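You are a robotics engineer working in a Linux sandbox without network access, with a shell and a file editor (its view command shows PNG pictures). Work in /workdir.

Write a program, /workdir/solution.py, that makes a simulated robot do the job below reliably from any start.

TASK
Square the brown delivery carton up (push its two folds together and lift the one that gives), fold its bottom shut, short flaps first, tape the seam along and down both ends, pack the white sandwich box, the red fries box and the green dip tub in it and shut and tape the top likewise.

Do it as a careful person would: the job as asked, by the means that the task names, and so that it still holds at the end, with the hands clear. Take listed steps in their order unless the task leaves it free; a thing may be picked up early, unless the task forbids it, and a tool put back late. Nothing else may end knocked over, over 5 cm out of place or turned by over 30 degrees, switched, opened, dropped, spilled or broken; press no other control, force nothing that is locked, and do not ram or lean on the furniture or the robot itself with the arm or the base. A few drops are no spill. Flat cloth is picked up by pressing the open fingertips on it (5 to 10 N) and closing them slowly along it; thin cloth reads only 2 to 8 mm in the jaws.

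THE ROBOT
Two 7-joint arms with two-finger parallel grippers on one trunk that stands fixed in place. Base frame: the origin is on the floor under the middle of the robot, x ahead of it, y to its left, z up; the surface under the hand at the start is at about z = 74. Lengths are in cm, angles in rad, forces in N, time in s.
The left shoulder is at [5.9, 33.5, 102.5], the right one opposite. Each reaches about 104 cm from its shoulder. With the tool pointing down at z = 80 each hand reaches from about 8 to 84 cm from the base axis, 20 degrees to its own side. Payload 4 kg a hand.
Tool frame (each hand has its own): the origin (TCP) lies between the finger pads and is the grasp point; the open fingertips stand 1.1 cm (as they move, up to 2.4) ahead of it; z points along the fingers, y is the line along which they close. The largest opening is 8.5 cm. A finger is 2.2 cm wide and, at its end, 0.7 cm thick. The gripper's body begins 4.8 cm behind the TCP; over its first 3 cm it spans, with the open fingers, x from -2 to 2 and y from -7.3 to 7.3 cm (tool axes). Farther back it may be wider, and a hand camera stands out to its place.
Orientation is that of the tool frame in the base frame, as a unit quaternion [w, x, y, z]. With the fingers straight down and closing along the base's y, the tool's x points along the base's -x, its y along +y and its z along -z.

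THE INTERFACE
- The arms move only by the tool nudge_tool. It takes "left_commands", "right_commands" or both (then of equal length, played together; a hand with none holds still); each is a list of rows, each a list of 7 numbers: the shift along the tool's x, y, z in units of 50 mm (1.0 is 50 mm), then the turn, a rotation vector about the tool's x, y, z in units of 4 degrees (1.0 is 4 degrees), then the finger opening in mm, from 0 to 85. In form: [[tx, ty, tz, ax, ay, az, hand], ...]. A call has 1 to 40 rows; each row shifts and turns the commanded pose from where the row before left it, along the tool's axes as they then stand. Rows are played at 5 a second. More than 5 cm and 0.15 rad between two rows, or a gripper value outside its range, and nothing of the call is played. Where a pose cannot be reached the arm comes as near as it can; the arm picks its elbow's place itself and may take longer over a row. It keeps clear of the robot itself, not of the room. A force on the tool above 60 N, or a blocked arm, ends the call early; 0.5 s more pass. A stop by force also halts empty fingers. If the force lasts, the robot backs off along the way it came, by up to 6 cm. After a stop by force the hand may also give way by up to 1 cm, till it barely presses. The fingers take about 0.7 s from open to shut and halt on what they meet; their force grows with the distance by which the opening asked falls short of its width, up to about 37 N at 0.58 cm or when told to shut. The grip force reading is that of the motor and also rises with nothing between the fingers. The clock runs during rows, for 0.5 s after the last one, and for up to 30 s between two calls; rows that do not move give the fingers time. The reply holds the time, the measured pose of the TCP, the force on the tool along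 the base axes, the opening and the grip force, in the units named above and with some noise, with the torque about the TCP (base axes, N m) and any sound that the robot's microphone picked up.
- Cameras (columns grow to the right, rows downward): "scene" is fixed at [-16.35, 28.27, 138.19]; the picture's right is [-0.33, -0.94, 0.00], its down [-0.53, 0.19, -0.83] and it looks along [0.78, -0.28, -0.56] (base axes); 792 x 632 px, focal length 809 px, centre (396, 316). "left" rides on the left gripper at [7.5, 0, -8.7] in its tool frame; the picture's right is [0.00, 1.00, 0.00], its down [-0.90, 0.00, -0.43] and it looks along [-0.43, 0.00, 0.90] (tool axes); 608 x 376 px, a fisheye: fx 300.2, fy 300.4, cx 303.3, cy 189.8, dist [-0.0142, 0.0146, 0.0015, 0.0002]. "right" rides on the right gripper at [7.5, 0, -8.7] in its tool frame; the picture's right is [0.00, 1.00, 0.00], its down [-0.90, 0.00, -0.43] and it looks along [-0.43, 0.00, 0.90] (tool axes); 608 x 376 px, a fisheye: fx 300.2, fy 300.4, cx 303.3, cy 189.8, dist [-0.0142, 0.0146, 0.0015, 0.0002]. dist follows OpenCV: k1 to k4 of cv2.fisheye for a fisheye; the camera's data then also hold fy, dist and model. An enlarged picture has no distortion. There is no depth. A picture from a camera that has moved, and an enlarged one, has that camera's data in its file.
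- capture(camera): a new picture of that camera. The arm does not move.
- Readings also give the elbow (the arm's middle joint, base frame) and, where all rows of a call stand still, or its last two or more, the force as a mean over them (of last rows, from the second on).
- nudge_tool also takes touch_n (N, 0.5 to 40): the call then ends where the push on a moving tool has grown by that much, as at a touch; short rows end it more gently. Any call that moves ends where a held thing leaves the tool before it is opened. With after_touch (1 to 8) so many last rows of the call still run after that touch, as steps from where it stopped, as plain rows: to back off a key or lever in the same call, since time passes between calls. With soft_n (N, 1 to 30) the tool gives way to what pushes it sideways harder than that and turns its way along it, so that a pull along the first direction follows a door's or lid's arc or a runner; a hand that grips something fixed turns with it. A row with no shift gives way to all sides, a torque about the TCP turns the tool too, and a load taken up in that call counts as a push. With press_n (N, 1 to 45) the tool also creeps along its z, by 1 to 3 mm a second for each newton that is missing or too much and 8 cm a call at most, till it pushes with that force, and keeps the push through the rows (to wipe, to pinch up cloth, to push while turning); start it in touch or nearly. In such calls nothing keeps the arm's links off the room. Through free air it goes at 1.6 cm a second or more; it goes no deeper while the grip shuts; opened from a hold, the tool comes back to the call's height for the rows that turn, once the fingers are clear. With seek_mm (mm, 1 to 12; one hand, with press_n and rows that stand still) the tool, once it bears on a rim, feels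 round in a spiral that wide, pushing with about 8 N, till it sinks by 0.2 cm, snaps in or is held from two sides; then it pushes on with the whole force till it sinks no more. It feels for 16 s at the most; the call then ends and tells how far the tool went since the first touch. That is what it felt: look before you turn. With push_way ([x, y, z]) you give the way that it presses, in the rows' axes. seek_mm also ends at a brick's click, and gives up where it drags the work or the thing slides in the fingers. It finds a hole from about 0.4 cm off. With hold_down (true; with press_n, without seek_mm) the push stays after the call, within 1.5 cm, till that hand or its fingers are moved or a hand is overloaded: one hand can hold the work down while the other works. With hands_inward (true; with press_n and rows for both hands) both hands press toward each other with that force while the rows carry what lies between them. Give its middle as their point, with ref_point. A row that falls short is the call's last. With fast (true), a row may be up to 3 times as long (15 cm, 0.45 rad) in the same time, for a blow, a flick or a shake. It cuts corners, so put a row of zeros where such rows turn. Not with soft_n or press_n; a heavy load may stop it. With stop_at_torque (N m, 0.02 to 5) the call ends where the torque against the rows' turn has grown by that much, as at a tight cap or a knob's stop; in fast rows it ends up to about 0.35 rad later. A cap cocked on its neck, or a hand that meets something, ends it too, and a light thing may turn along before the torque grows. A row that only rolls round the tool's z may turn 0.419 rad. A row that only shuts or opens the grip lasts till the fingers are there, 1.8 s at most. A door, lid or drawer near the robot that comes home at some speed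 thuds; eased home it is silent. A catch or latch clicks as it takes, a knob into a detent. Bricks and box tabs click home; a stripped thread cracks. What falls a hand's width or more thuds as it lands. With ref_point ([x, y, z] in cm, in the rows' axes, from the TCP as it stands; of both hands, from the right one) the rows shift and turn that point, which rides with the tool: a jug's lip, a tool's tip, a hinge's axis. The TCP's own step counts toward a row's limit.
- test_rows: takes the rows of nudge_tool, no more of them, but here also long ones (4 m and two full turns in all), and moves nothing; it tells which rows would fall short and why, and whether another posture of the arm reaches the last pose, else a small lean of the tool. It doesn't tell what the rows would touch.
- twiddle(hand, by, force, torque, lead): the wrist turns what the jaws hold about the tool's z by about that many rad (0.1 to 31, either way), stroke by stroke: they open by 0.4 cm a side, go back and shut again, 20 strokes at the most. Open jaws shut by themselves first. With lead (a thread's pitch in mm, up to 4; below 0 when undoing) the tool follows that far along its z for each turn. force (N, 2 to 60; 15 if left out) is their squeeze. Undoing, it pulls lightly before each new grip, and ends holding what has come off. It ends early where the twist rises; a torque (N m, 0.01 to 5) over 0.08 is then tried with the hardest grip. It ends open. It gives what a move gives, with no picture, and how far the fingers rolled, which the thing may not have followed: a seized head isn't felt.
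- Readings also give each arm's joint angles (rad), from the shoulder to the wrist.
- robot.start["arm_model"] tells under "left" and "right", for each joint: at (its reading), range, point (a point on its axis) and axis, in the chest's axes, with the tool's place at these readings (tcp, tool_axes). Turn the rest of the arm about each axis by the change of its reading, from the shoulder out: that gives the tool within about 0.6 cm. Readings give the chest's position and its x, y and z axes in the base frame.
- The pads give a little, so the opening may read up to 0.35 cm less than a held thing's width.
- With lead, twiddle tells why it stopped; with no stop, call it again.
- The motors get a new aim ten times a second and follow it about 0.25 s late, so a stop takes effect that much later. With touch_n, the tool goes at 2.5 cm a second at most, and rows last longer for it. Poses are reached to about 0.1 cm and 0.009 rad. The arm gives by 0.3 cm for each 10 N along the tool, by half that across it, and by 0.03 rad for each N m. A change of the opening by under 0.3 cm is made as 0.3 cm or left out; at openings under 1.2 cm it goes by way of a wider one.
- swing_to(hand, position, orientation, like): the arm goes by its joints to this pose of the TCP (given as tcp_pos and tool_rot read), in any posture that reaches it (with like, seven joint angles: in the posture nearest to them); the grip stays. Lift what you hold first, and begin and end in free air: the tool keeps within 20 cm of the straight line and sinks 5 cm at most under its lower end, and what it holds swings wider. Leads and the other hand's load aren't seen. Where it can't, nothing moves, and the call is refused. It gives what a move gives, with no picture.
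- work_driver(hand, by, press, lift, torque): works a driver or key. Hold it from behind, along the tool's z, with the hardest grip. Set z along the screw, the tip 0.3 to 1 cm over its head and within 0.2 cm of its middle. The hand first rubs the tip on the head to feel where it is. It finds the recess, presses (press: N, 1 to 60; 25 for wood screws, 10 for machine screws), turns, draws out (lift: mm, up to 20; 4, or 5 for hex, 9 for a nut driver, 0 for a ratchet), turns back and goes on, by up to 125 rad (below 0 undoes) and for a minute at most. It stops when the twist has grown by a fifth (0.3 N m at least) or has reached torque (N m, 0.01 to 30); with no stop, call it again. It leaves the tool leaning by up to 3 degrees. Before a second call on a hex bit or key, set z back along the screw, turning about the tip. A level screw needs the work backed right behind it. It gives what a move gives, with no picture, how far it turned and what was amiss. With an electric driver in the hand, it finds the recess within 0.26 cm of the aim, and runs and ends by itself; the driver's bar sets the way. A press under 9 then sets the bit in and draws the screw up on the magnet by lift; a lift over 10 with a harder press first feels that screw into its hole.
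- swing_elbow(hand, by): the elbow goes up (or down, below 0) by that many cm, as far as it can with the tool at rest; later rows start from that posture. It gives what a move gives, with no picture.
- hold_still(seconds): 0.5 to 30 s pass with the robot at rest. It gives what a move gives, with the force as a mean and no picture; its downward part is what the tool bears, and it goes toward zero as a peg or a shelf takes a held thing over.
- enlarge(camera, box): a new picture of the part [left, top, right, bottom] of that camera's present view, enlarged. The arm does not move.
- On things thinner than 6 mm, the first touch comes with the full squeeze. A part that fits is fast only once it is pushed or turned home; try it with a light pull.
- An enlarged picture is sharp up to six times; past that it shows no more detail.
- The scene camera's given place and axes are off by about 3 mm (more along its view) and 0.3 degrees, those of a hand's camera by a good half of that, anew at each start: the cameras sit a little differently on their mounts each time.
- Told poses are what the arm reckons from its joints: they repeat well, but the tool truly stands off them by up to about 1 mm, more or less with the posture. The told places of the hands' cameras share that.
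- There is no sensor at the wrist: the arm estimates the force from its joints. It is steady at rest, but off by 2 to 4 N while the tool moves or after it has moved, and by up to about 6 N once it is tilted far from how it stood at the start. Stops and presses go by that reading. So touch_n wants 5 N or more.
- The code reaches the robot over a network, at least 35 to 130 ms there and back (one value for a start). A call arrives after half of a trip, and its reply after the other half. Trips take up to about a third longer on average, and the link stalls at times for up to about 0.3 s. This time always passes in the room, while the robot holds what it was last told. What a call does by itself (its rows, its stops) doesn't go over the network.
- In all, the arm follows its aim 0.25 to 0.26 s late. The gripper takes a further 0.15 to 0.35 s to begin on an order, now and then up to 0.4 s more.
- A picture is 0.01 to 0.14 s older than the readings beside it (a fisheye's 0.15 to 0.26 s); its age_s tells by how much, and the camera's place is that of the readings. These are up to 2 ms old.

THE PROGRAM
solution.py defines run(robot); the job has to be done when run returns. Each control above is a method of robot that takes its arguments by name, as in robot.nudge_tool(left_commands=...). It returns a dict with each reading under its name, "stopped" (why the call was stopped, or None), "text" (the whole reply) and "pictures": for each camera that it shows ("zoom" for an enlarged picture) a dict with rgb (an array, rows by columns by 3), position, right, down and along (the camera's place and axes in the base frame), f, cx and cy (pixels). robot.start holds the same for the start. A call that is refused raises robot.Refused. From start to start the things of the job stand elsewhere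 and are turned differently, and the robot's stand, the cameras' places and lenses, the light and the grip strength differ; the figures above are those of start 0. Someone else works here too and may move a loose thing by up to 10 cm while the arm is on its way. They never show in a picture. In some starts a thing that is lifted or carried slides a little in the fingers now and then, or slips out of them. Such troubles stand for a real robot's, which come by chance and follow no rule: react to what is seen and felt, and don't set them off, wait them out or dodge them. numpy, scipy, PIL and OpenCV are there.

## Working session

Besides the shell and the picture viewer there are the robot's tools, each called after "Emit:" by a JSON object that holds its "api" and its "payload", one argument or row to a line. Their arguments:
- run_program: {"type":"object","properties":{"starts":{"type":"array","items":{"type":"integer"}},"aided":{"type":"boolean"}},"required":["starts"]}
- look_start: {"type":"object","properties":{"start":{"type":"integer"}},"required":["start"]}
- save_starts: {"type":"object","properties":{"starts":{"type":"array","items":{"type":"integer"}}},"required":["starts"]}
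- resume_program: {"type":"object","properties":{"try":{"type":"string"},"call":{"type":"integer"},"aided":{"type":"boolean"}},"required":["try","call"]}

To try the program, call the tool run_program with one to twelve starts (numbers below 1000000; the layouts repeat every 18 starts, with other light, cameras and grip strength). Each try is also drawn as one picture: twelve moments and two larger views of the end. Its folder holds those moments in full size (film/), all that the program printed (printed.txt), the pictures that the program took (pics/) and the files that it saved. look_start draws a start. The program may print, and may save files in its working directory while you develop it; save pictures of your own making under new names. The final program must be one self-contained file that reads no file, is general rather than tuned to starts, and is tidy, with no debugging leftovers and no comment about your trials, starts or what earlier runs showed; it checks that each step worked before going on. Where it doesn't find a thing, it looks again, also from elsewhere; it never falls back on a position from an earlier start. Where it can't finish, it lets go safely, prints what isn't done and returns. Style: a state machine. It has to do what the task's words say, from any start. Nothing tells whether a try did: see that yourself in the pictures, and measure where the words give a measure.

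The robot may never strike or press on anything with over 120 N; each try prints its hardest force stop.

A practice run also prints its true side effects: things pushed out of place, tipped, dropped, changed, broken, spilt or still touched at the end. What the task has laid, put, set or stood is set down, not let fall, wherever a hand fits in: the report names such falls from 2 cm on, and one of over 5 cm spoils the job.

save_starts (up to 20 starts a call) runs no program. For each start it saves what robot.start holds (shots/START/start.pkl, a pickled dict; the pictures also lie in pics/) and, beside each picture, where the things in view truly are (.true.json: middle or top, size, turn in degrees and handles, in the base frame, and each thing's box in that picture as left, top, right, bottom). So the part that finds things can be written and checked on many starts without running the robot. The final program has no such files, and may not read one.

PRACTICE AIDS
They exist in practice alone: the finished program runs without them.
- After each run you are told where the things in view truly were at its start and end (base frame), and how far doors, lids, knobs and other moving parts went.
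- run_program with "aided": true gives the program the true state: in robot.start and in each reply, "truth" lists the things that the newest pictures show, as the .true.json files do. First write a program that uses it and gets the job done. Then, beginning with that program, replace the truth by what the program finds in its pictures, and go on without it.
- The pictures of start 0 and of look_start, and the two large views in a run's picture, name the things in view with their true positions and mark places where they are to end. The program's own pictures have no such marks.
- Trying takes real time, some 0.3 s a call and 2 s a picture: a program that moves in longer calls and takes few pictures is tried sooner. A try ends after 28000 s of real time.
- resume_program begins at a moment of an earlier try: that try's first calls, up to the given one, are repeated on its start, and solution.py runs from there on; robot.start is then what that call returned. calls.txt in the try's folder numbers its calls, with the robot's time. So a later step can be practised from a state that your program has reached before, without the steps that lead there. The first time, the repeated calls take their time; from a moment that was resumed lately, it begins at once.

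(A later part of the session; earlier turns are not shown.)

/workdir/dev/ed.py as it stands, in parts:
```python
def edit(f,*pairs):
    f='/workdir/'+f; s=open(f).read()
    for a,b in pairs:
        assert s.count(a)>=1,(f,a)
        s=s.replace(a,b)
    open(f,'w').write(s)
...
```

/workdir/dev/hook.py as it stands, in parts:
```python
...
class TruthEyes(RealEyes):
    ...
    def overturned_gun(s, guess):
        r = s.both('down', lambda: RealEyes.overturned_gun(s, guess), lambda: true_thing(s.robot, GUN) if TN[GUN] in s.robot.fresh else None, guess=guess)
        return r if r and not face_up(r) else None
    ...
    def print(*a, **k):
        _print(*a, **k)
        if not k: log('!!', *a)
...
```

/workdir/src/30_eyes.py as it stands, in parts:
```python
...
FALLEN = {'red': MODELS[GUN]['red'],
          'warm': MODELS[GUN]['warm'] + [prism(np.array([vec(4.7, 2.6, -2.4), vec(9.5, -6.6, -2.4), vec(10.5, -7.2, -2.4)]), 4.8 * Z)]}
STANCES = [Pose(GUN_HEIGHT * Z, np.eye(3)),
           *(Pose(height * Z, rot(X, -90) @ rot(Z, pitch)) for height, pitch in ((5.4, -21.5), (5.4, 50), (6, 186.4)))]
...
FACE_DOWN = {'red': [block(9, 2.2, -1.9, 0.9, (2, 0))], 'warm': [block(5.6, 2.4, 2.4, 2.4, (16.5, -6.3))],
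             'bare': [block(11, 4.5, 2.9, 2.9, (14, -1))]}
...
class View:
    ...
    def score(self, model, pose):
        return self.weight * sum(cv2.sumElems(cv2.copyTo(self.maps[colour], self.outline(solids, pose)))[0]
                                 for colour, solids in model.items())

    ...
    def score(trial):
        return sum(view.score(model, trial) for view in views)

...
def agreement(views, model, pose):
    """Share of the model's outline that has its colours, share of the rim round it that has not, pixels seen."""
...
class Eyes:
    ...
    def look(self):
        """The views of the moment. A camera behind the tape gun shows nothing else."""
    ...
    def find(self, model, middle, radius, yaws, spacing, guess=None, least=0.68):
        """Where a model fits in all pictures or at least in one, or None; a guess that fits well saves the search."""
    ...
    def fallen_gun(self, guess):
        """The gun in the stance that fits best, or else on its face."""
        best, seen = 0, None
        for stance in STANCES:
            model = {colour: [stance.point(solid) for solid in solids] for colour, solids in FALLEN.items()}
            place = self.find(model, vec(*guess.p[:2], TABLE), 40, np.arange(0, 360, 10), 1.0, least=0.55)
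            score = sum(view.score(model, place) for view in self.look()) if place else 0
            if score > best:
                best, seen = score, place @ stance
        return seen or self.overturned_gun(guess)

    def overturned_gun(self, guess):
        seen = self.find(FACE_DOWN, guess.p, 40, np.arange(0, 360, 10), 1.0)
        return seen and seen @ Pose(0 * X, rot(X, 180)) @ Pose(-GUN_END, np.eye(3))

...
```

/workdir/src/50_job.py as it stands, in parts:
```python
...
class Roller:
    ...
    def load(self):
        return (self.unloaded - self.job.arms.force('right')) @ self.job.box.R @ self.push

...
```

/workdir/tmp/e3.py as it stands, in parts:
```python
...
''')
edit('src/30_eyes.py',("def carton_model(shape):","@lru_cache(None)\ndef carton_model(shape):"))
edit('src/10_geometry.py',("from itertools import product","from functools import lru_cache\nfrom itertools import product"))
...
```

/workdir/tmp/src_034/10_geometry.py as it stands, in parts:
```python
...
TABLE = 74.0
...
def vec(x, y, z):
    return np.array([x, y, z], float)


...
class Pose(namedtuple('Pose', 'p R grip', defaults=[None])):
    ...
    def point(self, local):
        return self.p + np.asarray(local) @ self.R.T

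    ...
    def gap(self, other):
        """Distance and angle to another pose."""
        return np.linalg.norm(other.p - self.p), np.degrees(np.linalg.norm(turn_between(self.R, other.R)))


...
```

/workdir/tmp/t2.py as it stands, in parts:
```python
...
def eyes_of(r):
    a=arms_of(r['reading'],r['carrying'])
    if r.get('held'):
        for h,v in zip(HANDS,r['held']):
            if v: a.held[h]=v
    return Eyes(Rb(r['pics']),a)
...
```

```bash
cd /workdir && cat dev/v27.py; cat vt.sh; cat dev/v17.py; cat dev/exp17.py; cat dev/hook.py
```

```text
seen=set()
for f in sorted(glob.glob('runs/032_*/look_*_gun.pkl')+glob.glob('runs/032_*/look_*_down.pkl'))[::-1]:
    r=load(f); t=r['truth'].get('red tape gun')
    if not t or 'red tape gun' not in r['fresh'] or 'locate' not in r['where']: continue
    k=(f.split('/')[1],round(t['centre'][0]/3),round(t['centre'][1]/3),t['centre'][2])
    if k in seen: continue
    seen.add(k); e=eyes_of(r); c=np.array(t['centre']); t0=time.time(); g=e.fallen_gun(r['guess'])
    print(f"{f[9:-4]:22} z{c[2]:.1f} t{t['tilt']:3}", g and f"{(g.point(vec(-3.65,-.9,0))-c).round(1)} {wrap(g.yaw-t['yaw']):.0f} {g.R[:,2].round(1)}", g and on_edge(g) and [round(stretch('right',p)) for p in toppling(g)], f'{time.time()-t0:.0f}s',flush=True)
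#!/bin/bash
cd /workdir; n=$1; shift; cat src/10_geometry.py src/20_arms.py src/3*.py src/40_poses.py dev/v0.py dev/$n.py > tmp/t_$n.py; python3 tmp/t_$n.py "$@"
ims=[];lab=[]
for f in sys.argv[2:]:
    r=load(f)
    for c in sys.argv[1].split(','):
        if c in r['pics']: ims.append(r['pics'][c]['rgb']); lab.append(f.split('/')[1][4:]+' '+f.split('_')[-2]+' '+c)
sheet(ims,2 if len(ims)<5 else 3 if len(ims)<10 else 4,700 if len(ims)<5 else 500 if len(ims)<10 else 380,labels=lab)

# drop the gun at several moments and get it back
DROPS = []
def fold_short(self):
    seed = int(abs(self.robot.start['right_tcp_pos'][0]) * 100)
    DROPS.extend(np.random.default_rng(seed).permutation([4, 6, 7, 8, 8, 9, 10])[:4].tolist())
    return self.fetch_gun
def tape(self):
    arms = self.arms
    self.setbacks.clear()
    if not DROPS or arms.reading['time_s'] > 520: return self.return_gun
    k = DROPS.pop()
    way = upending(arms.aim['right'], self.box @ self.roller(self.COURSE[0])[0], self.room)
    way += [self.box @ p for p in self.roller((19, -32, -TAIL), (20, 0, 5))]
    arms.move(right=way[:k + 1])
    place = arms.pose('right') @ arms.held['right'].inverse()
    self.release('right'); arms.wait(1)
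    log(f'DROP {k} hub{f3(place.p)} local{f3(self.box.local(place.p))} edge {self.bench.edge.local(place.p)[1]:.0f}')
    raise Slip(GUN, place)
_locate = Job.locate_gun
def locate_gun(self):
    try: return _locate(self)
    finally:
        t = self.robot.truth.get(TN[GUN]); c = np.array(t['centre'])
        log(f"LIES {f3(c)} yaw {t['yaw']} tilt {t['tilt']} z {t['foot_top_z']} local{f3(self.box.local(c))} edge {self.bench.edge.local(c)[1]:.0f} far {np.linalg.norm((c - SHOULDER['right'])[:2]):.0f} off {wrap(t['yaw'] - heading(c - SHOULDER['right'])):.0f} fresh {TN[GUN] in self.robot.fresh} turn {gun_turn(self.gun, self.room)}")
        if self.arms.reading['time_s'] > 640: raise SystemExit
Job.fold_short, Job.tape, Job.locate_gun = fold_short, tape, locate_gun
_run = run
def run(robot):
    try: _run(robot)
    except SystemExit: pass

# ======================================================================================== dev hook
import json, pickle, sys, time, traceback
np.set_printoptions(precision=2, suppress=True, linewidth=200)
LOGF = open('log.txt', 'w')
def log(*a):
    print(*a, file=LOGF); LOGF.flush()
_print = print
def f3(v, n=1): return '(' + ' '.join(f'{x:.{n}f}' for x in v) + ')'
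TN = {SANDWICH: 'white sandwich box', FRIES: 'red fries box', TUB: 'green dip tub', GUN: 'red tape gun'}

class Tap:
    """wraps the robot: logs each call, keeps the truth"""
    def __init__(s, robot):
        s.r = robot; s.start = robot.start; s.Refused = robot.Refused; s.truth = {}; s.n = 0; s.job = None; s.fresh = set(); s.inhand = {}; s.seen = {}
        s.take(robot.start); s.last = robot.start
    def take(s, r):
        if 'left_tcp_pos' in r: s.fresh = set()
        for t in r.get('truth', []) or []:
            k = t['name'].replace('brown delivery carton', 'C'); s.truth[k] = t; s.fresh.add(k)
        if 'left_tcp_pos' in r: s.last = r
    def where(s):
        f = sys._getframe(2); out = []
        while f:
            if isinstance(f.f_locals.get('self'), (Job, Roller)) and f.f_code.co_name not in ('lead', 'go', 'run', '<lambda>', 'state', '__init__'):
                out.append(f'{f.f_code.co_name}:{f.f_lineno - JOB0}')
            f = f.f_back
        return '<'.join(out[:2])
    def brief(s):
        o = ''
        for k, t in s.truth.items():
            if 'now' in t and abs(t['now']) > 1.5 and 'back wall' not in k and 'right wall' not in k:
                if 'bottom' in k and s.job and s.job.shape.turns > 1 and abs(t['now'] - 90) < 2: continue
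                o += f" {''.join(w[0] if w != 'back' else 'K' for w in k.split()[1:])}={t['now']:.0f}"
        tb = true_box(s)
        if tb and s.job and s.job.box:
            o += f" d{f3(s.job.box.local(tb.p)[:2])} {wrap(tb.yaw - s.job.box.yaw):.0f} t{s.truth['C'].get('tilt')}"
        if s.job:
            for h, thing in s.job.arms.carrying.items():
                if thing and TN[thing] in s.fresh:
                    w, x, y, z = s.last[h + '_tool_rot']; P = Pose(np.array(s.last[h + '_tcp_pos']), Rotation.from_quat([x, y, z, w]).as_matrix())
                    o += f" in{f3(P.local(np.array(s.truth[TN[thing]]['centre'])))}"
        return o
    def slide(s):
        for n, k in TN.items():
            if k in s.fresh and s.job:
                c = np.array(s.truth[k]['centre']); was = s.seen.get(k)
                if was is None or np.linalg.norm(c - was) > .6:
                    s.seen[k] = c
                    if was is not None and n not in s.job.arms.carrying.values(): log(f"   MOVED {n} {f3(was)} -> {f3(c)} yaw {s.truth[k]['yaw']} tilt {s.truth[k]['tilt']}")
        for h, thing in s.job.arms.carrying.items() if s.job else ():
            if not thing: s.inhand.pop(h, None)
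            elif TN[thing] in s.fresh:
                w, x, y, z = s.last[h + '_tool_rot']; P = Pose(np.array(s.last[h + '_tcp_pos']), Rotation.from_quat([x, y, z, w]).as_matrix())
                now = P.local(np.array(s.truth[TN[thing]]['centre'])); was = s.inhand.get(h)
                if was is None or np.linalg.norm(now - was) > .4:
                    s.inhand[h] = now
                    if was is not None: log(f'   SLIDE {thing} {f3(was)} -> {f3(now)}')
                    if STUB: record(s.job.eyes, 'hand', {h: s.capture(camera=h)['pictures'][h]}, name=thing, inhand=now)
    def __getattr__(s, name):
        def call(**kw):
            s.n += 1
            try: r = getattr(s.r, name)(**kw)
            except s.Refused as e:
                log(f'[{s.n}] {s.where()} REFUSED {name} {e}'); s.n -= 1; raise
            s.take(r)
            if name in ('capture', 'enlarge', 'test_rows'): return r
            o = f"[{s.n}] {r['time_s']:.0f}s {s.where()}" + ('' if name == 'nudge_tool' else ' ' + name)
            B = s.job.box if s.job and s.job.box else Pose(vec(0, 0, 0), np.eye(3))
            for h in HANDS:
                if h + '_commands' in kw or kw.get('hand') == h:
                    p = np.array(r[h + '_tcp_pos']); aim = s.job.arms.aim[h]
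                    o += f" |{h[0]} p{f3(B.local(p))} e{f3((p - aim.p) @ B.R)} F{f3(np.array(r[h + '_ft_force']) @ B.R, 0)}"
                    if s.job.arms.carrying[h] == GUN and s.where().split(':')[0] in ('land', 'roll', 'lift', 'cut_tape', 'tape', ''):
                        w, x, y, z = r[h + '_tool_rot']; G = Pose(p, Rotation.from_quat([x, y, z, w]).as_matrix()) @ s.job.arms.held[h].inverse()
                        o += f" ROL{f3(B.local(G.point(ROLLER)) - s.job.deck * Z, 2)} M{f3(np.array(r[h + '_moment']) @ B.R, 2)}"
                    if r[h + '_width'] > .05: o += f" w{r[h + '_width']:.2f}/{r[h + '_finger_force']:.0f}"
                    o += ' q' + f3(r[h + '_joint angles'])
                    if kw.get('like'): o += ' like' + f3(np.array(r[h + '_joint angles']) - kw['like'])
            if r.get('stopped'): o += ' STOP ' + str(r['stopped'])[:150]
            extra = [l[:150] for l in r['text'].split('\n') if not l.startswith(('time_s', 'left_', 'right_', 'chest', 'left joints', 'right joints', 'stop'))]
            b = s.brief()
            log(o + (' ' + str(extra) if extra else '') + (' =>' + b if b != getattr(s, 'lastb', None) else '')); s.lastb = b
            s.slide()
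            return r
        return call

def true_box(tap):
    t = tap.truth
    if 'C' not in t: return None
    c = t['C']
    if 'C left wall' in t and 'C right wall' in t and t['C left wall']['now'] > 70 and c['tilt'] > 20:
        l, r = np.array(t['C left wall']['centre']), np.array(t['C right wall']['centre'])
        yaw = heading(r - l); 
        if c['tilt'] > 80 and c['tilt'] < 100 and abs(wrap(c['yaw'] - yaw, 180)) < 8: yaw += wrap(c['yaw'] - yaw, 180)
        return Pose.on_table(*((l + r) / 2)[:2], yaw)
    return Pose.on_table(*c['centre'][:2], c['yaw'])
def true_shape(tap):
    t = tap.truth; c = t['C']
    lw = t['C left wall']['now'] if 'C left wall' in t else 2
    z = c['centre'][2] - TABLE
    turns = LYING if z < 2.5 else UPRIGHT if z < 8 else BOTTOM_UP if z < 15.5 else ON_ITS_SIDE
    end = 'bottom' if turns == BOTTOM_UP else 'top'
    g = lambda n: t.get(f'C {n} {end} flap', {}).get('now', 0)
    near, far = ('front', 'back') if turns == BOTTOM_UP else ('back', 'front')
    return Shape(turns, lw, min(g('left'), g('right')), g(near), g(far))
def true_thing(tap, name):
    t = tap.truth.get(TN[name])
    if not t: return None
    if name == GUN:
        if 45 < t['tilt'] < 135: return None
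        return Pose.on_table(*t['centre'][:2], t['yaw'], GUN_HEIGHT) @ Pose(0 * X, rot(X, 180 * (t['tilt'] > 90))) @ Pose(vec(3.65, .9, 0), np.eye(3))
    return Pose.on_table(*t['centre'][:2], t['yaw'], t['foot_top_z'][0] - TABLE)

RECORDS = []
def record(eyes, kind, pics, **kw):
    tap = eyes.robot; out = {}
    for cam, p in pics.items():
        out[cam] = {k: v for k, v in p.items() if k != 'rgb'}
        out[cam]['png'] = cv2.imencode('.png', np.ascontiguousarray(p['rgb']), [cv2.IMWRITE_PNG_COMPRESSION, 1])[1]
    plain = lambda v: ('Pose', v.p, v.R) if isinstance(v, Pose) else ('Shape', *v) if isinstance(v, Shape) else [plain(x) for x in v] if isinstance(v, (list, tuple)) else v
    rec = dict(kind=kind, n=tap.n, where=tap.where(), pics=out, truth=dict(tap.truth), fresh=set(tap.fresh), carrying=dict(eyes.arms.carrying), held=plain([eyes.arms.held[h] for h in HANDS]),
               reading={k: v for k, v in tap.last.items() if k not in ('pictures', 'truth')}, **{k: plain(v) for k, v in kw.items()})
    pickle.dump(rec, open(f'look_{tap.n:04d}_{kind}.pkl', 'wb'))

RealEyes = Eyes
_best_fit = best_fit; AG = []
def best_fit(*a):
    r = _best_fit(*a); AG.append(agreement(a[0], a[1], r)); return r
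class CamTap:
    def __init__(s, tap): s.tap = tap; s.pics = {}
    def capture(s, camera):
        r = s.tap.capture(camera=camera); s.pics[camera] = r['pictures'][camera]; return r
    def __getattr__(s, n): return getattr(s.tap, n)
class TruthEyes(RealEyes):
    """real vision, checked against the truth; with STUB the truth is used"""
    def __init__(s, robot, arms):
        RealEyes.__init__(s, CamTap(robot), arms)
    def both(s, kind, real, truth, period=360, **kw):
        AG.clear(); t0 = time.process_time()
        try: seen = real()
        except Exception:
            if not STUB: raise
            log(traceback.format_exc()); seen = None
        record(s, kind, {c: s.robot.pics[c] for c in s.views}, **kw)
        t = truth() if s.robot.truth else None
        o = f'   see {kind} {kw.get("name", "")}'
        if isinstance(seen, Pose): o += f' {f3(seen.p[:2])} {seen.yaw:.0f}' + (f' err{f3(t.local(seen.p)[:2])} {wrap(seen.yaw - t.yaw, period):.1f}' if t else '')
        else: o += f' {tuple(seen) if isinstance(seen, Shape) else seen}' + (' WRONG ' + str(t) if t and seen != t else '')
        log(o, f3(AG[-1], 2) if AG else '', f'{time.process_time() - t0:.1f}s')
        return t if STUB and t else seen
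    def survey(s):
        out = RealEyes.survey(s); record(s, 'survey', s.robot.pics)
        log('   survey', {k: (f3(v.p[:2]), round(v.yaw)) for k, v in out.items()})
        if STUB:
            out.update({n: true_thing(s.robot, n) for n in SIZE}); out[CARTON] = true_box(s.robot)
            out.setdefault(GUN, Pose.on_table(95, -25, 45, 3))
        return out
    def carton(s, guess, shape):
        return s.both('carton', lambda: RealEyes.carton(s, guess, shape), lambda: true_box(s.robot), guess=guess, shape=shape)
    def likeliest(s, box, shapes):
        def truth():
            t = true_shape(s.robot)
            return min(shapes, key=lambda x: 1000 * abs(x.turns - t.turns) + sum(abs(a - b) for a, b in zip(x[1:], t[1:])))
        got = []
        def real():
            got.extend(RealEyes.likeliest(s, box, shapes)); return got[0]
        shape = s.both('likeliest', real, truth, guess=box, shapes=list(shapes))
        return shape, true_box(s.robot) if STUB else got[1]
    def taped(s, box, deck):
        return s.both('taped', lambda: RealEyes.taped(s, box, deck), lambda: True, guess=box, deck=deck)
    def gun(s, guess):
        r = s.both('gun', lambda: RealEyes.gun(s, guess), lambda: true_thing(s.robot, GUN) if TN[GUN] in s.robot.fresh else None, guess=guess)
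        return r if r and face_up(r) else None
    def fallen_gun(s, guess):
        r = RealEyes.fallen_gun(s, guess); record(s, 'fallen', {c: s.robot.pics[c] for c in s.views}, guess=guess); t = s.robot.truth.get(TN[GUN])
        log('   see fallen', r and f"{f3(r.point(vec(-3.65, -.9, 0)))} {r.yaw:.0f} face {f3(r.R[:, 2])}", t and f"true {t['centre']} {t['yaw']} tilt {t['tilt']} {TN[GUN] in s.robot.fresh}")
        return r
    def overturned_gun(s, guess):
        r = s.both('down', lambda: RealEyes.overturned_gun(s, guess), lambda: true_thing(s.robot, GUN) if TN[GUN] in s.robot.fresh else None, guess=guess)
        return r if r and not face_up(r) else None
    def food(s, name, guess):
        def truth():
            g = true_thing(s.robot, name)
            return g._replace(R=guess.R) if name == TUB else g @ Pose(0 * X, rot(Z, 180)) if abs(wrap(g.yaw - guess.yaw)) > 90 else g
        r = s.both('food', lambda: RealEyes.food(s, name, guess), truth, 180, guess=guess, name=name)
        for n in SIZE if s.robot.truth and 'locate' in s.robot.where() else ():
            t = s.robot.truth.get(TN[n]); b = true_box(s.robot)
            if t and TN[n] in s.robot.fresh: log('   inside', n, f3(b.local(np.array(t['centre']))), f"{wrap(t['yaw'] - b.yaw, 180):.0f}", t['tilt'])
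        return r

def enc(v):
    if isinstance(v, Pose): return {'~P': [v.p.tolist(), v.R.tolist(), None if v.grip is None else float(v.grip)]}
    if isinstance(v, Shape): return {'~S': [float(x) if isinstance(x, float) else int(x) for x in v]}
    if isinstance(v, Bench): return {'~B': enc(vars(v))}
    if isinstance(v, set): return {'~s': list(v)}
    if isinstance(v, dict): return {k: enc(x) for k, x in v.items()}
    if isinstance(v, np.generic): return v.item()
    return v
def dec(v):
    if not isinstance(v, dict): return v
    if '~P' in v: return Pose(np.array(v['~P'][0]), np.array(v['~P'][1]), v['~P'][2])
    if '~S' in v: return Shape(*v['~S'])
    if '~s' in v: return set(v['~s'])
    if '~B' in v:
        b = Bench.__new__(Bench); vars(b).update(dec(v['~B'])); return b
    return {k: dec(x) for k, x in v.items()}
STATES = {}
def logged(job, tap, name):
    real = getattr(Job, name)
    def state(self):
        if sys._getframe(1).f_code.co_name == 'run':
            STATES[tap.n] = dict(state=name, job=enc({k: v for k, v in vars(job).items() if k not in ('robot', 'arms', 'eyes', 'setbacks')}),
                                 arms=enc({k: getattr(job.arms, k) for k in ('aim', 'carrying', 'held')}), truth=tap.truth.copy())
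            json.dump(STATES, open('states.json', 'w')); log(f'>> {name} at call {tap.n}')
            if name in STOP_AT: return None
        return real(self)
    state.__name__ = name
    setattr(Job, name, state)
def resume(job, tap, robot):
    st = RESUME[min(RESUME, key=lambda t: abs(t - robot.start['time_s']))]
    tap.truth = {**st['truth'], **tap.truth}
    vars(job).update(dec(st['job'])); vars(job.arms).update(dec(st['arms']))
    if not hasattr(job.bench, 'gun'): job.bench.gun = job.gun_home or job.gun
    if 'experiment' in globals(): return experiment(job, tap)
    job.run(getattr(job, st['state']))

JOB0 = Roller.__init__.__code__.co_firstlineno - 6
def run(robot):
    global print, Eyes
    tap = Tap(robot)
    def print(*a, **k):
        _print(*a, **k)
        if not k: log('!!', *a)
    Eyes = TruthEyes
    if 'arm_model' not in robot.start: tap.start = {**tap.hold_still(seconds=0.5), 'arm_model': ARM_MODEL}
    job = Job(tap); tap.job = job
    try:
        for name in ('square', 'turn', 'fold_short', 'fold_long', 'fetch_gun', 'tape', 'return_gun', 'inspect', 'pack', 'finish', 'make_room', 'check_square', 'draw_in', 'locate_gun', 'push_gun', 'overturn_gun', 'locate_food'): logged(job, tap, name)
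        if RESUME: resume(job, tap, robot)
        else: job.run(job.survey)
    except Exception:
        log(traceback.format_exc()); raise
```

```bash
cd /workdir && cat > dev/v28.py <<'EOF'
r=load('runs/032_start5/'+[f for f in os.listdir('runs/032_start5') if f.startswith('look_0111')][0]); e=eyes_of(r); t=r['truth']['red tape gun']
print(t['centre'],t['tilt'],r['guess'].p, {k:v['centre'] for k,v in r['truth'].items() if 'box' in k or 'tub' in k or k=='C'})
for stance in STANCES:
    model = {colour: [stance.point(solid) for solid in solids] for colour, solids in FALLEN.items()}
    place = e.find(model, vec(*r['guess'].p[:2], TABLE), 40, np.arange(0, 360, 10), 1.0, least=0.55)
    print(place and (place.p.round(), round(place.yaw), agreement(e.look(),model,place), [np.round(agreement([v],model,place),2) for v in e.look()]))
print(e.overturned_gun(r['guess']))
EOF
sed -i '1i import os' dev/v28.py; ./vt.sh v28; ./vt.sh v17 scene,right runs/032_start5/look_0111*
```

```text
[76.8, -51.3, 78.1] 90 [ 76.46 -47.6   77.  ] {'C': [53.1, -21.0, 87.6], 'white sandwich box': [47.6, 7.3, 77.3], 'red fries box': [38.9, 11.1, 77.2], 'green dip tub': [30.7, 14.8, 77.1]}
(array([ 77., -48.,  74.]), 68, (np.float64(0.6062578748425032), np.float64(0.9276656742750027), np.float64(1154.8)), [array([ 0.43,  0.42, 72.8 ]), array([0., 1., 0.]), array([   0.73,    0.94, 1082.  ])])
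(array([ 77., -48.,  74.]), 79, (np.float64(0.6101629543920548), np.float64(0.9155374887082205), np.float64(1265.6)), [array([  0.44,   0.8 , 145.6 ]), array([0., 1., 0.]), array([   0.73,    0.9 , 1120.  ])])
(array([46., -4., 74.]), -17, (np.float64(0.4564838990426458), np.float64(0.9004817444219066), np.float64(1049.0)), [array([0., 1., 0.]), array([0., 1., 0.]), array([   0.92,    0.71, 1049.  ])])
(array([ 77., -48.,  74.]), -100, (np.float64(0.6481810992487149), np.float64(0.9192861255037421), np.float64(1311.4)), [array([  0.51,   0.96, 184.4 ]), array([0., 1., 0.]), array([   0.75,    0.87, 1127.  ])])
None
```

View /workdir/tmp/m.png

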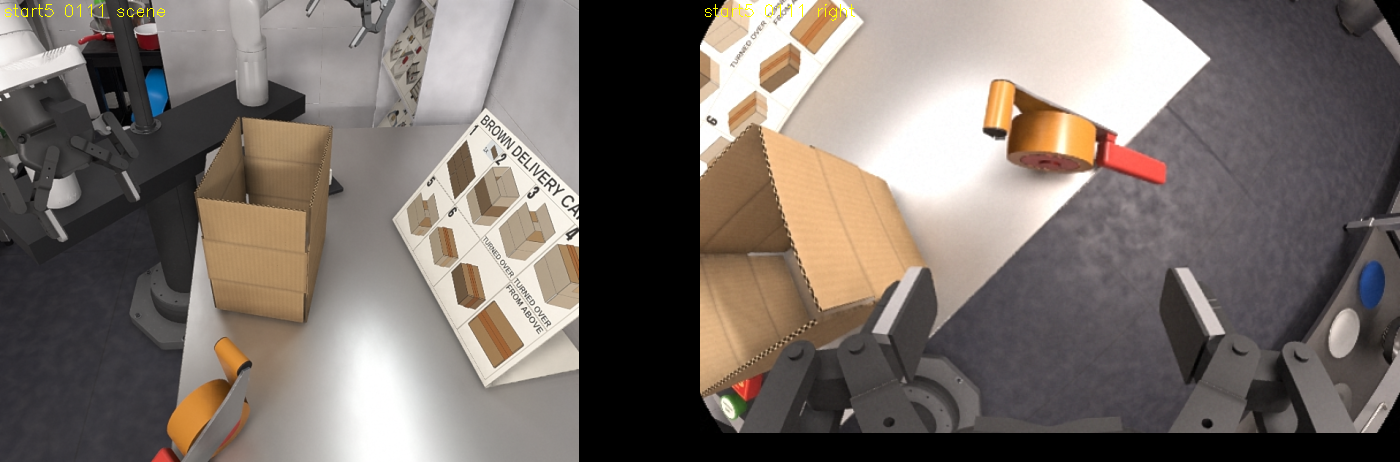

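```bash
cd /workdir && cat > tmp/e.py <<'EOF'
import sys; sys.path.insert(0,'dev')
from ed import *
edit('src/30_eyes.py',("place = self.find(model, vec(*guess.p[:2], TABLE), 40, np.arange(0, 360, 10), 1.0, least=0.55)\n            score = sum(view.score(model, place) for view in self.look()) if place else 0",
 "place = self.find(model, vec(*guess.p[:2], TABLE), 30, np.arange(0, 360, 10), 1.0, least=0.55)\n            score = sum(view.score(model, place) for view in self.look()) / (20 + place.gap(guess)[0]) if place else 0"),
 ("self.find(FACE_DOWN, guess.p, 40,","self.find(FACE_DOWN, guess.p, 30,"))
EOF
python3 tmp/e.py && ./vt.sh v27 && cat build.sh && ./build.sh log
```

```text
start9/look_0138_gun   z78.9 t 90 [ 0.3  0.2 -0. ] -1 [-1.   0.2  0. ] [51, 54, 57, 61] 7s
start9/look_0087_gun   z78.9 t 90 [-0.   0.1 -0. ] 1 [-0.9 -0.5  0. ] [53, 55, 58, 61] 7s
start9/look_0068_gun   z82.7 t 90 [-0.2 -0.   0.1] -1 [-0.8 -0.7  0. ] [54, 56, 58, 61] 8s
start8/look_0095_gun   z78.9 t 90 [-0.8  1.1 -0. ] -0 [-0.6 -0.8  0. ] [67, 65, 66, 65] 5s
start8/look_0084_gun   z78.9 t 90 [-0.6  0.9 -0. ] -0 [-0.6 -0.8  0. ] [67, 65, 66, 65] 6s
start7/look_0104_gun   z76.7 t176 [-0.   1.1  0.3] -2 [ 0.  0. -1.] False 8s
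start5/look_0122_gun   z78.1 t 90 [-0.3 -0.5  0.8] -3 [-1.   0.2  0. ] [62, 65, 65, 66] 6s
start5/look_0111_gun   z78.1 t 90 [-0.3 -0.6  0.8] -5 [-1.   0.2  0. ] [62, 65, 65, 66] 6s
start5/look_0079_gun   z82.7 t 90 [-0.1 -0.1  0.1] 0 [-1.  -0.2  0. ] [58, 62, 65, 65] 7s
start4/look_0061_gun   z82.7 t 90 [-0.3 -0.1  0.1] -1 [-1.   0.1  0. ] [59, 63, 66, 66] 8s
start14/look_0143_gun  z78.9 t 90 [ 0.1  0.1 -0. ] 0 [-0.8 -0.6  0. ] [64, 66, 65, 65] 6s
start14/look_0083_gun  z76.9 t  0 [ 0.2 -0.1  0.1] -0 [0. 0. 1.] False 6s
start12/look_0170_gun  z78.9 t 90 [ 0.1  0.7 -0. ] -1 [-1.  -0.2  0. ] [66, 66, 66, 66] 6s
start12/look_0117_gun  z76.9 t  0 [-0.   0.   0.1] -1 [0. 0. 1.] False 6s
start12/look_0108_gun  z76.9 t  0 [-0.2 -0.4  0.1] -1 [0. 0. 1.] False 6s
start12/look_0088_gun  z76.9 t  0 [-0.  -0.1  0.1] -0 [0. 0. 1.] False 5s
start12/look_0076_gun  z76.9 t  0 [-0.  -0.3  0.1] -0 [0. 0. 1.] False 6s
start11/look_0250_gun  z78.1 t 90 [-0.2 -1.   0.8] -5 [-1. -0.  0.] [62, 66, 66, 66] 7s
start11/look_0061_gun  z82.7 t 90 [ 0.  -0.2  0.1] -0 [-1. -0.  0.] [61, 64, 67, 65] 7s
start1/look_0112_gun   z78.9 t 90 [-0.   0.3 -0. ] -1 [-1.  0.  0.] [57, 60, 63, 66] 5s
start1/look_0066_gun   z82.7 t 90 [-0.3 -0.3  0.1] -1 [-1.  0.  0.] [53, 57, 60, 63] 6s
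start0/look_0169_gun   z78.9 t 90 [ 0.   0.9 -0. ] -2 [-0.9 -0.4  0. ] [66, 66, 66, 66] 7s
start0/look_0128_gun   z76.9 t  0 [0.  0.4 0.1] -0 [0. 0. 1.] False 7s
start0/look_0119_gun   z76.9 t  0 [0.  0.2 0.1] -2 [0. 0. 1.] False 5s
#!/bin/bash
# build.sh            -> final solution.py
# build.sh stub|log [extra.py] [025_start4:123 ...] [stop=inspect,pack] -> with dev hook (resumable at these state entries)
cd /workdir
python3 - "$@" <<'P'
import sys,glob,json,pickle
a=sys.argv[1:]
parts=[open(f).read().rstrip('\n') for f in sorted(glob.glob('src/*.py'))]
s='\n\n\n'.join(parts)+'\n'
if a:
    am=pickle.load(open('shots/0/start.pkl','rb'))['arm_model']; res={}
    for x in a[1:]:
        if ':' in x:
            run,n=x.split(':'); T={l.split()[0]:float(l.split()[1]) for l in open(f'runs/{run}/calls.txt') if l[0].isdigit()}
            res[T[n]]=json.load(open(f'runs/{run}/states.json'))[n]
    stop=[y for x in a if x.startswith('stop=') for y in x[5:].split(',')]
    s+=f"STUB={a[0]=='stub'}\nRESUME={res}\nSTOP_AT={stop}\nARM_MODEL={am}\n"+open('dev/hook.py').read()
    for f in a[1:]:
        if f.endswith('.py'): s+=open(f).read()
open('solution.py','w').write(s); compile(s,'solution.py','exec'); print(len(s.splitlines()),'lines')
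P
2070 lines
```

Emit:
{"api": "run_program", "payload": {
  "starts": [201,202,203,204,205,208,209,211,213,214,215,216],
  "aided": true
}}

```text
start 201: the program ran to its end; ended at 957 s after 454 calls; force stops 0; side effects: none; picture: runs/035_start201/film.png
truly, at the start (base frame, cm): brown delivery carton middle [60.7, 1.3, 74.2], turned -44.0 degrees; white sandwich box middle [46.4, 18.7, 77.3], turned -130.0 degrees; brown delivery carton inside top [57.6, -1.9, 82.8], turned -44.0 degrees; red fries box middle [39.4, 25.1, 77.2], turned -135.0 degrees; green dip tub middle [32.7, 31.1, 77.1], turned -132.0 degrees; brown delivery carton left bottom flap middle [51.9, -2.7, 74.9], turned to 0.0 degrees (shut 90.0, open 0.0); brown delivery carton front bottom flap middle [54.2, -5.4, 74.2], turned to 0.0 degrees (shut 90.0, open 0.0); black order board middle [39.7, 24.7, 74.6], turned -132.0 degrees; brown delivery carton left wall middle [58.2, 3.8, 74.9], turned to 2.0 degrees (shut 90.0, open 0.0); brown delivery carton back bottom flap middle [66.3, -17.3, 75.2], turned to 0.0 degrees (shut 90.0, open 0.0); brown delivery carton left top flap middle [64.5, 10.2, 74.9], turned to 0.0 degrees (shut 90.0, open 0.0); brown delivery carton right bottom flap middle [69.1, -19.5, 74.5], turned to -0.0 degrees (shut 90.0, open 0.0); brown delivery carton back wall middle [72.9, -10.6, 75.2], turned to 178.0 degrees (shut 90.0, open 0.0); brown delivery carton front top flap middle [67.3, 8.0, 74.2], turned to 0.0 degrees (shut 90.0, open 0.0); brown delivery carton right wall middle [75.4, -13.0, 74.5], turned to 2.0 degrees (shut 90.0, open 0.0); brown delivery carton back top flap middle [79.4, -3.9, 75.2], turned to 0.0 degrees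 (shut 90.0, open 0.0)
truly, at the end (base frame, cm): brown delivery carton middle [73.6, -10.6, 79.2], turned -63.0 degrees; black order board middle [39.7, 24.7, 74.6], turned -132.0 degrees
truly, parts that move: brown delivery carton left bottom flap turns from 90 (shut) to 0 (open) degrees: 0 at the start, 0 to 129.1 on the way, 89.7 at the end; brown delivery carton front bottom flap turns from 90 (shut) to 0 (open) degrees: 0 at the start, 0 to 90.3 on the way, 90 at the end; brown delivery carton left wall turns from 90 (shut) to 0 (open) degrees: 2 at the start, 2 to 135 on the way, 89.8 at the end; brown delivery carton back bottom flap turns from 90 (shut) to 0 (open) degrees: 0 at the start, -0.2 to 90.3 on the way, 90 at the end; brown delivery carton left top flap turns from 90 (shut) to 0 (open) degrees: 0 at the start, 0 to 117 on the way, 90 at the end; brown delivery carton right bottom flap turns from 90 (shut) to 0 (open) degrees: -0 at the start, -0 to 128.3 on the way, 89.7 at the end; brown delivery carton back wall turns from 90 (shut) to 0 (open) degrees: 178 at the start, 45 to 178 on the way, 90.2 at the end; brown delivery carton front top flap turns from 90 (shut) to 0 (open) degrees: 0 at the start, -0.1 to 90.3 on the way, 90.3 at the end
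The carton is packed and taped.

start 202: the program ran to its end; ended at 1093 s after 517 calls; force stops 0; side effects: none; picture: runs/035_start202/film.png
truly, at the start (base frame, cm): brown delivery carton middle [60.8, -13.4, 74.2], turned -45.0 degrees; white sandwich box middle [53.7, 12.1, 77.3], turned -58.0 degrees; brown delivery carton inside top [57.7, -16.6, 82.8], turned -45.0 degrees; red fries box middle [45.5, 7.3, 77.2], turned -63.0 degrees; green dip tub middle [37.7, 2.8, 77.1], turned -60.0 degrees; black order board middle [45.9, 7.6, 74.6], turned -60.0 degrees; brown delivery carton left bottom flap middle [52.0, -17.3, 74.9], turned to 0.0 degrees (shut 90.0, open 0.0); brown delivery carton front bottom flap middle [54.2, -20.1, 74.2], turned to 0.0 degrees (shut 90.0, open 0.0); brown delivery carton left top flap middle [64.7, -4.6, 74.9], turned to 0.0 degrees (shut 90.0, open 0.0); brown delivery carton back bottom flap middle [66.2, -32.1, 75.2], turned to 0.0 degrees (shut 90.0, open 0.0); brown delivery carton left wall middle [58.3, -11.0, 74.9], turned to 2.0 degrees (shut 90.0, open 0.0); brown delivery carton front top flap middle [67.4, -6.8, 74.2], turned to 0.0 degrees (shut 90.0, open 0.0); brown delivery carton right bottom flap middle [68.9, -34.3, 74.5], turned to -0.0 degrees (shut 90.0, open 0.0); brown delivery carton back wall middle [72.8, -25.5, 75.2], turned to 178.0 degrees (shut 90.0, open 0.0); brown delivery carton right wall middle [75.3, -28.0, 74.5], turned to 2.0 degrees (shut 90.0, open 0.0)
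truly, at the end (base frame, cm): brown delivery carton middle [72.0, -15.9, 79.2], turned -63.0 degrees; roller grill leaflet middle [41.3, 78.0, 87.3], turned -45.0 degrees; brown delivery carton back top flap middle [60.4, -22.0, 84.3], turned to 90.1 degrees (shut 90.0, open 0.0); brown delivery carton back wall middle [56.6, -24.0, 79.2], turned to 90.1 degrees (shut 90.0, open 0.0); brown delivery carton right top flap middle [67.9, -26.9, 83.9], turned to 90.0 degrees (shut 90.0, open 0.0); brown delivery carton right wall middle [69.9, -30.8, 79.2], turned to 89.9 degrees (shut 90.0, open 0.0)
truly, parts that move: brown delivery carton left bottom flap turns from 90 (shut) to 0 (open) degrees: 0 at the start, 0 to 130.5 on the way, 89.7 at the end; brown delivery carton front bottom flap turns from 90 (shut) to 0 (open) degrees: 0 at the start, -0.2 to 90.3 on the way, 90 at the end; brown delivery carton left top flap turns from 90 (shut) to 0 (open) degrees: 0 at the start, 0 to 116.7 on the way, 90 at the end; brown delivery carton back bottom flap turns from 90 (shut) to 0 (open) degrees: 0 at the start, -0.1 to 90.3 on the way, 90 at the end; brown delivery carton left wall turns from 90 (shut) to 0 (open) degrees: 2 at the start, 2 to 135 on the way, 89.9 at the end; brown delivery carton front top flap turns from 90 (shut) to 0 (open) degrees: 0 at the start, -0.1 to 90.3 on the way, 90.3 at the end; brown delivery carton right bottom flap turns from 90 (shut) to 0 (open) degrees: -0 at the start, -0 to 126.2 on the way, 89.7 at the end; brown delivery carton back wall turns from 90 (shut) to 0 (open) degrees: 178 at the start, 45 to 178 on the way, 90.1 at the end
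pack: the fingers do not get down beside the fries box
inspect: the tape does not cover the seam and both ends
The carton is packed and taped.

start 203: the program ran to its end; ended at 868 s after 409 calls; force stops 0; side effects: none; picture: runs/035_start203/film.png
truly, at the start (base frame, cm): brown delivery carton middle [60.3, -16.5, 74.2], turned -33.0 degrees; white sandwich box middle [47.6, 7.3, 77.3], turned -112.0 degrees; brown delivery carton inside top [57.9, -20.3, 82.8], turned -33.0 degrees; red fries box middle [38.9, 11.1, 77.2], turned -117.0 degrees; green dip tub middle [30.7, 14.7, 77.1], turned -114.0 degrees; black order board middle [39.4, 10.9, 74.6], turned -114.0 degrees; brown delivery carton left bottom flap middle [52.5, -22.2, 74.9], turned to 0.0 degrees (shut 90.0, open 0.0); brown delivery carton front bottom flap middle [55.3, -24.4, 74.2], turned to 0.0 degrees (shut 90.0, open 0.0); brown delivery carton left wall middle [57.4, -14.6, 74.9], turned to 2.0 degrees (shut 90.0, open 0.0); brown delivery carton left top flap middle [62.3, -7.1, 74.9], turned to 0.0 degrees (shut 90.0, open 0.0); brown delivery carton back bottom flap middle [69.5, -33.6, 75.2], turned to 0.0 degrees (shut 90.0, open 0.0); brown delivery carton front top flap middle [65.4, -8.6, 74.2], turned to 0.0 degrees (shut 90.0, open 0.0); brown delivery carton right bottom flap middle [72.7, -35.2, 74.5], turned to -0.0 degrees (shut 90.0, open 0.0); brown delivery carton back wall middle [74.6, -25.7, 75.2], turned to 178.0 degrees (shut 90.0, open 0.0); brown delivery carton right wall middle [77.6, -27.6, 74.5], turned to 2.0 degrees (shut 90.0, open 0.0)
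truly, at the end (base frame, cm): brown delivery carton middle [71.9, -16.1, 79.2], turned -66.0 degrees; roller grill leaflet middle [41.3, 78.0, 87.3], turned -45.0 degrees; brown delivery carton back top flap middle [59.9, -21.4, 84.3], turned to 90.0 degrees (shut 90.0, open 0.0); brown delivery carton right top flap middle [67.1, -26.9, 83.9], turned to 90.0 degrees (shut 90.0, open 0.0); brown delivery carton back wall middle [56.0, -23.2, 79.2], turned to 90.3 degrees (shut 90.0, open 0.0); brown delivery carton right wall middle [68.8, -30.8, 79.2], turned to 89.7 degrees (shut 90.0, open 0.0)
truly, parts that move: brown delivery carton left bottom flap turns from 90 (shut) to 0 (open) degrees: 0 at the start, 0 to 130.3 on the way, 89.7 at the end; brown delivery carton front bottom flap turns from 90 (shut) to 0 (open) degrees: 0 at the start, 0 to 90.3 on the way, 90 at the end; brown delivery carton left wall turns from 90 (shut) to 0 (open) degrees: 2 at the start, 2 to 135 on the way, 89.7 at the end; brown delivery carton left top flap turns from 90 (shut) to 0 (open) degrees: 0 at the start, 0 to 117.6 on the way, 90 at the end; brown delivery carton back bottom flap turns from 90 (shut) to 0 (open) degrees: 0 at the start, -0.2 to 90.3 on the way, 90 at the end; brown delivery carton front top flap turns from 90 (shut) to 0 (open) degrees: 0 at the start, -0.1 to 90.3 on the way, 90.3 at the end; brown delivery carton right bottom flap turns from 90 (shut) to 0 (open) degrees: -0 at the start, -0 to 126.4 on the way, 89.7 at the end; brown delivery carton back wall turns from 90 (shut) to 0 (open) degrees: 178 at the start, 45 to 178 on the way, 90.3 at the end
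The carton is packed and taped.

start 204: the program ran to its end; ended at 909 s after 427 calls; force stops 0; side effects: none; picture: runs/035_start204/film.png
truly, at the start (base frame, cm): brown delivery carton middle [63.8, -10.7, 74.2], turned -53.0 degrees; white sandwich box middle [59.2, 18.8, 77.3], turned -51.0 degrees; brown delivery carton inside top [60.3, -13.4, 82.8], turned -53.0 degrees; red fries box middle [51.7, 13.0, 77.2], turned -56.0 degrees; green dip tub middle [44.5, 7.6, 77.1], turned -53.0 degrees; black order board middle [52.1, 13.4, 74.6], turned -53.0 degrees; brown delivery carton left bottom flap middle [54.5, -13.2, 74.9], turned to 0.0 degrees (shut 90.0, open 0.0); brown delivery carton front bottom flap middle [56.3, -16.3, 74.2], turned to 0.0 degrees (shut 90.0, open 0.0); brown delivery carton left wall middle [61.8, -7.9, 74.9], turned to 2.0 degrees (shut 90.0, open 0.0); brown delivery carton back bottom flap middle [66.4, -29.9, 75.2], turned to 0.0 degrees (shut 90.0, open 0.0); brown delivery carton right bottom flap middle [68.8, -32.5, 74.5], turned to -0.0 degrees (shut 90.0, open 0.0); brown delivery carton back wall middle [73.9, -24.4, 75.2], turned to 178.0 degrees (shut 90.0, open 0.0); brown delivery carton left top flap middle [69.0, -2.5, 74.9], turned to 0.0 degrees (shut 90.0, open 0.0); brown delivery carton front top flap middle [71.4, -5.1, 74.2], turned to 0.0 degrees (shut 90.0, open 0.0); brown delivery carton right wall middle [76.1, -27.2, 74.5], turned to 2.0 degrees (shut 90.0, open 0.0); brown delivery carton back top flap middle [81.5, -18.8, 75.2], turned to 0.0 degrees (shut 90.0, open 0.0)
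truly, at the end (base frame, cm): brown delivery carton middle [75.9, -15.1, 79.2], turned -62.0 degrees; roller grill leaflet middle [44.8, 81.6, 87.3], turned -45.0 degrees; brown delivery carton back top flap middle [64.4, -21.3, 84.3], turned to 90.1 degrees (shut 90.0, open 0.0); brown delivery carton back wall middle [60.6, -23.3, 79.2], turned to 90.3 degrees (shut 90.0, open 0.0)
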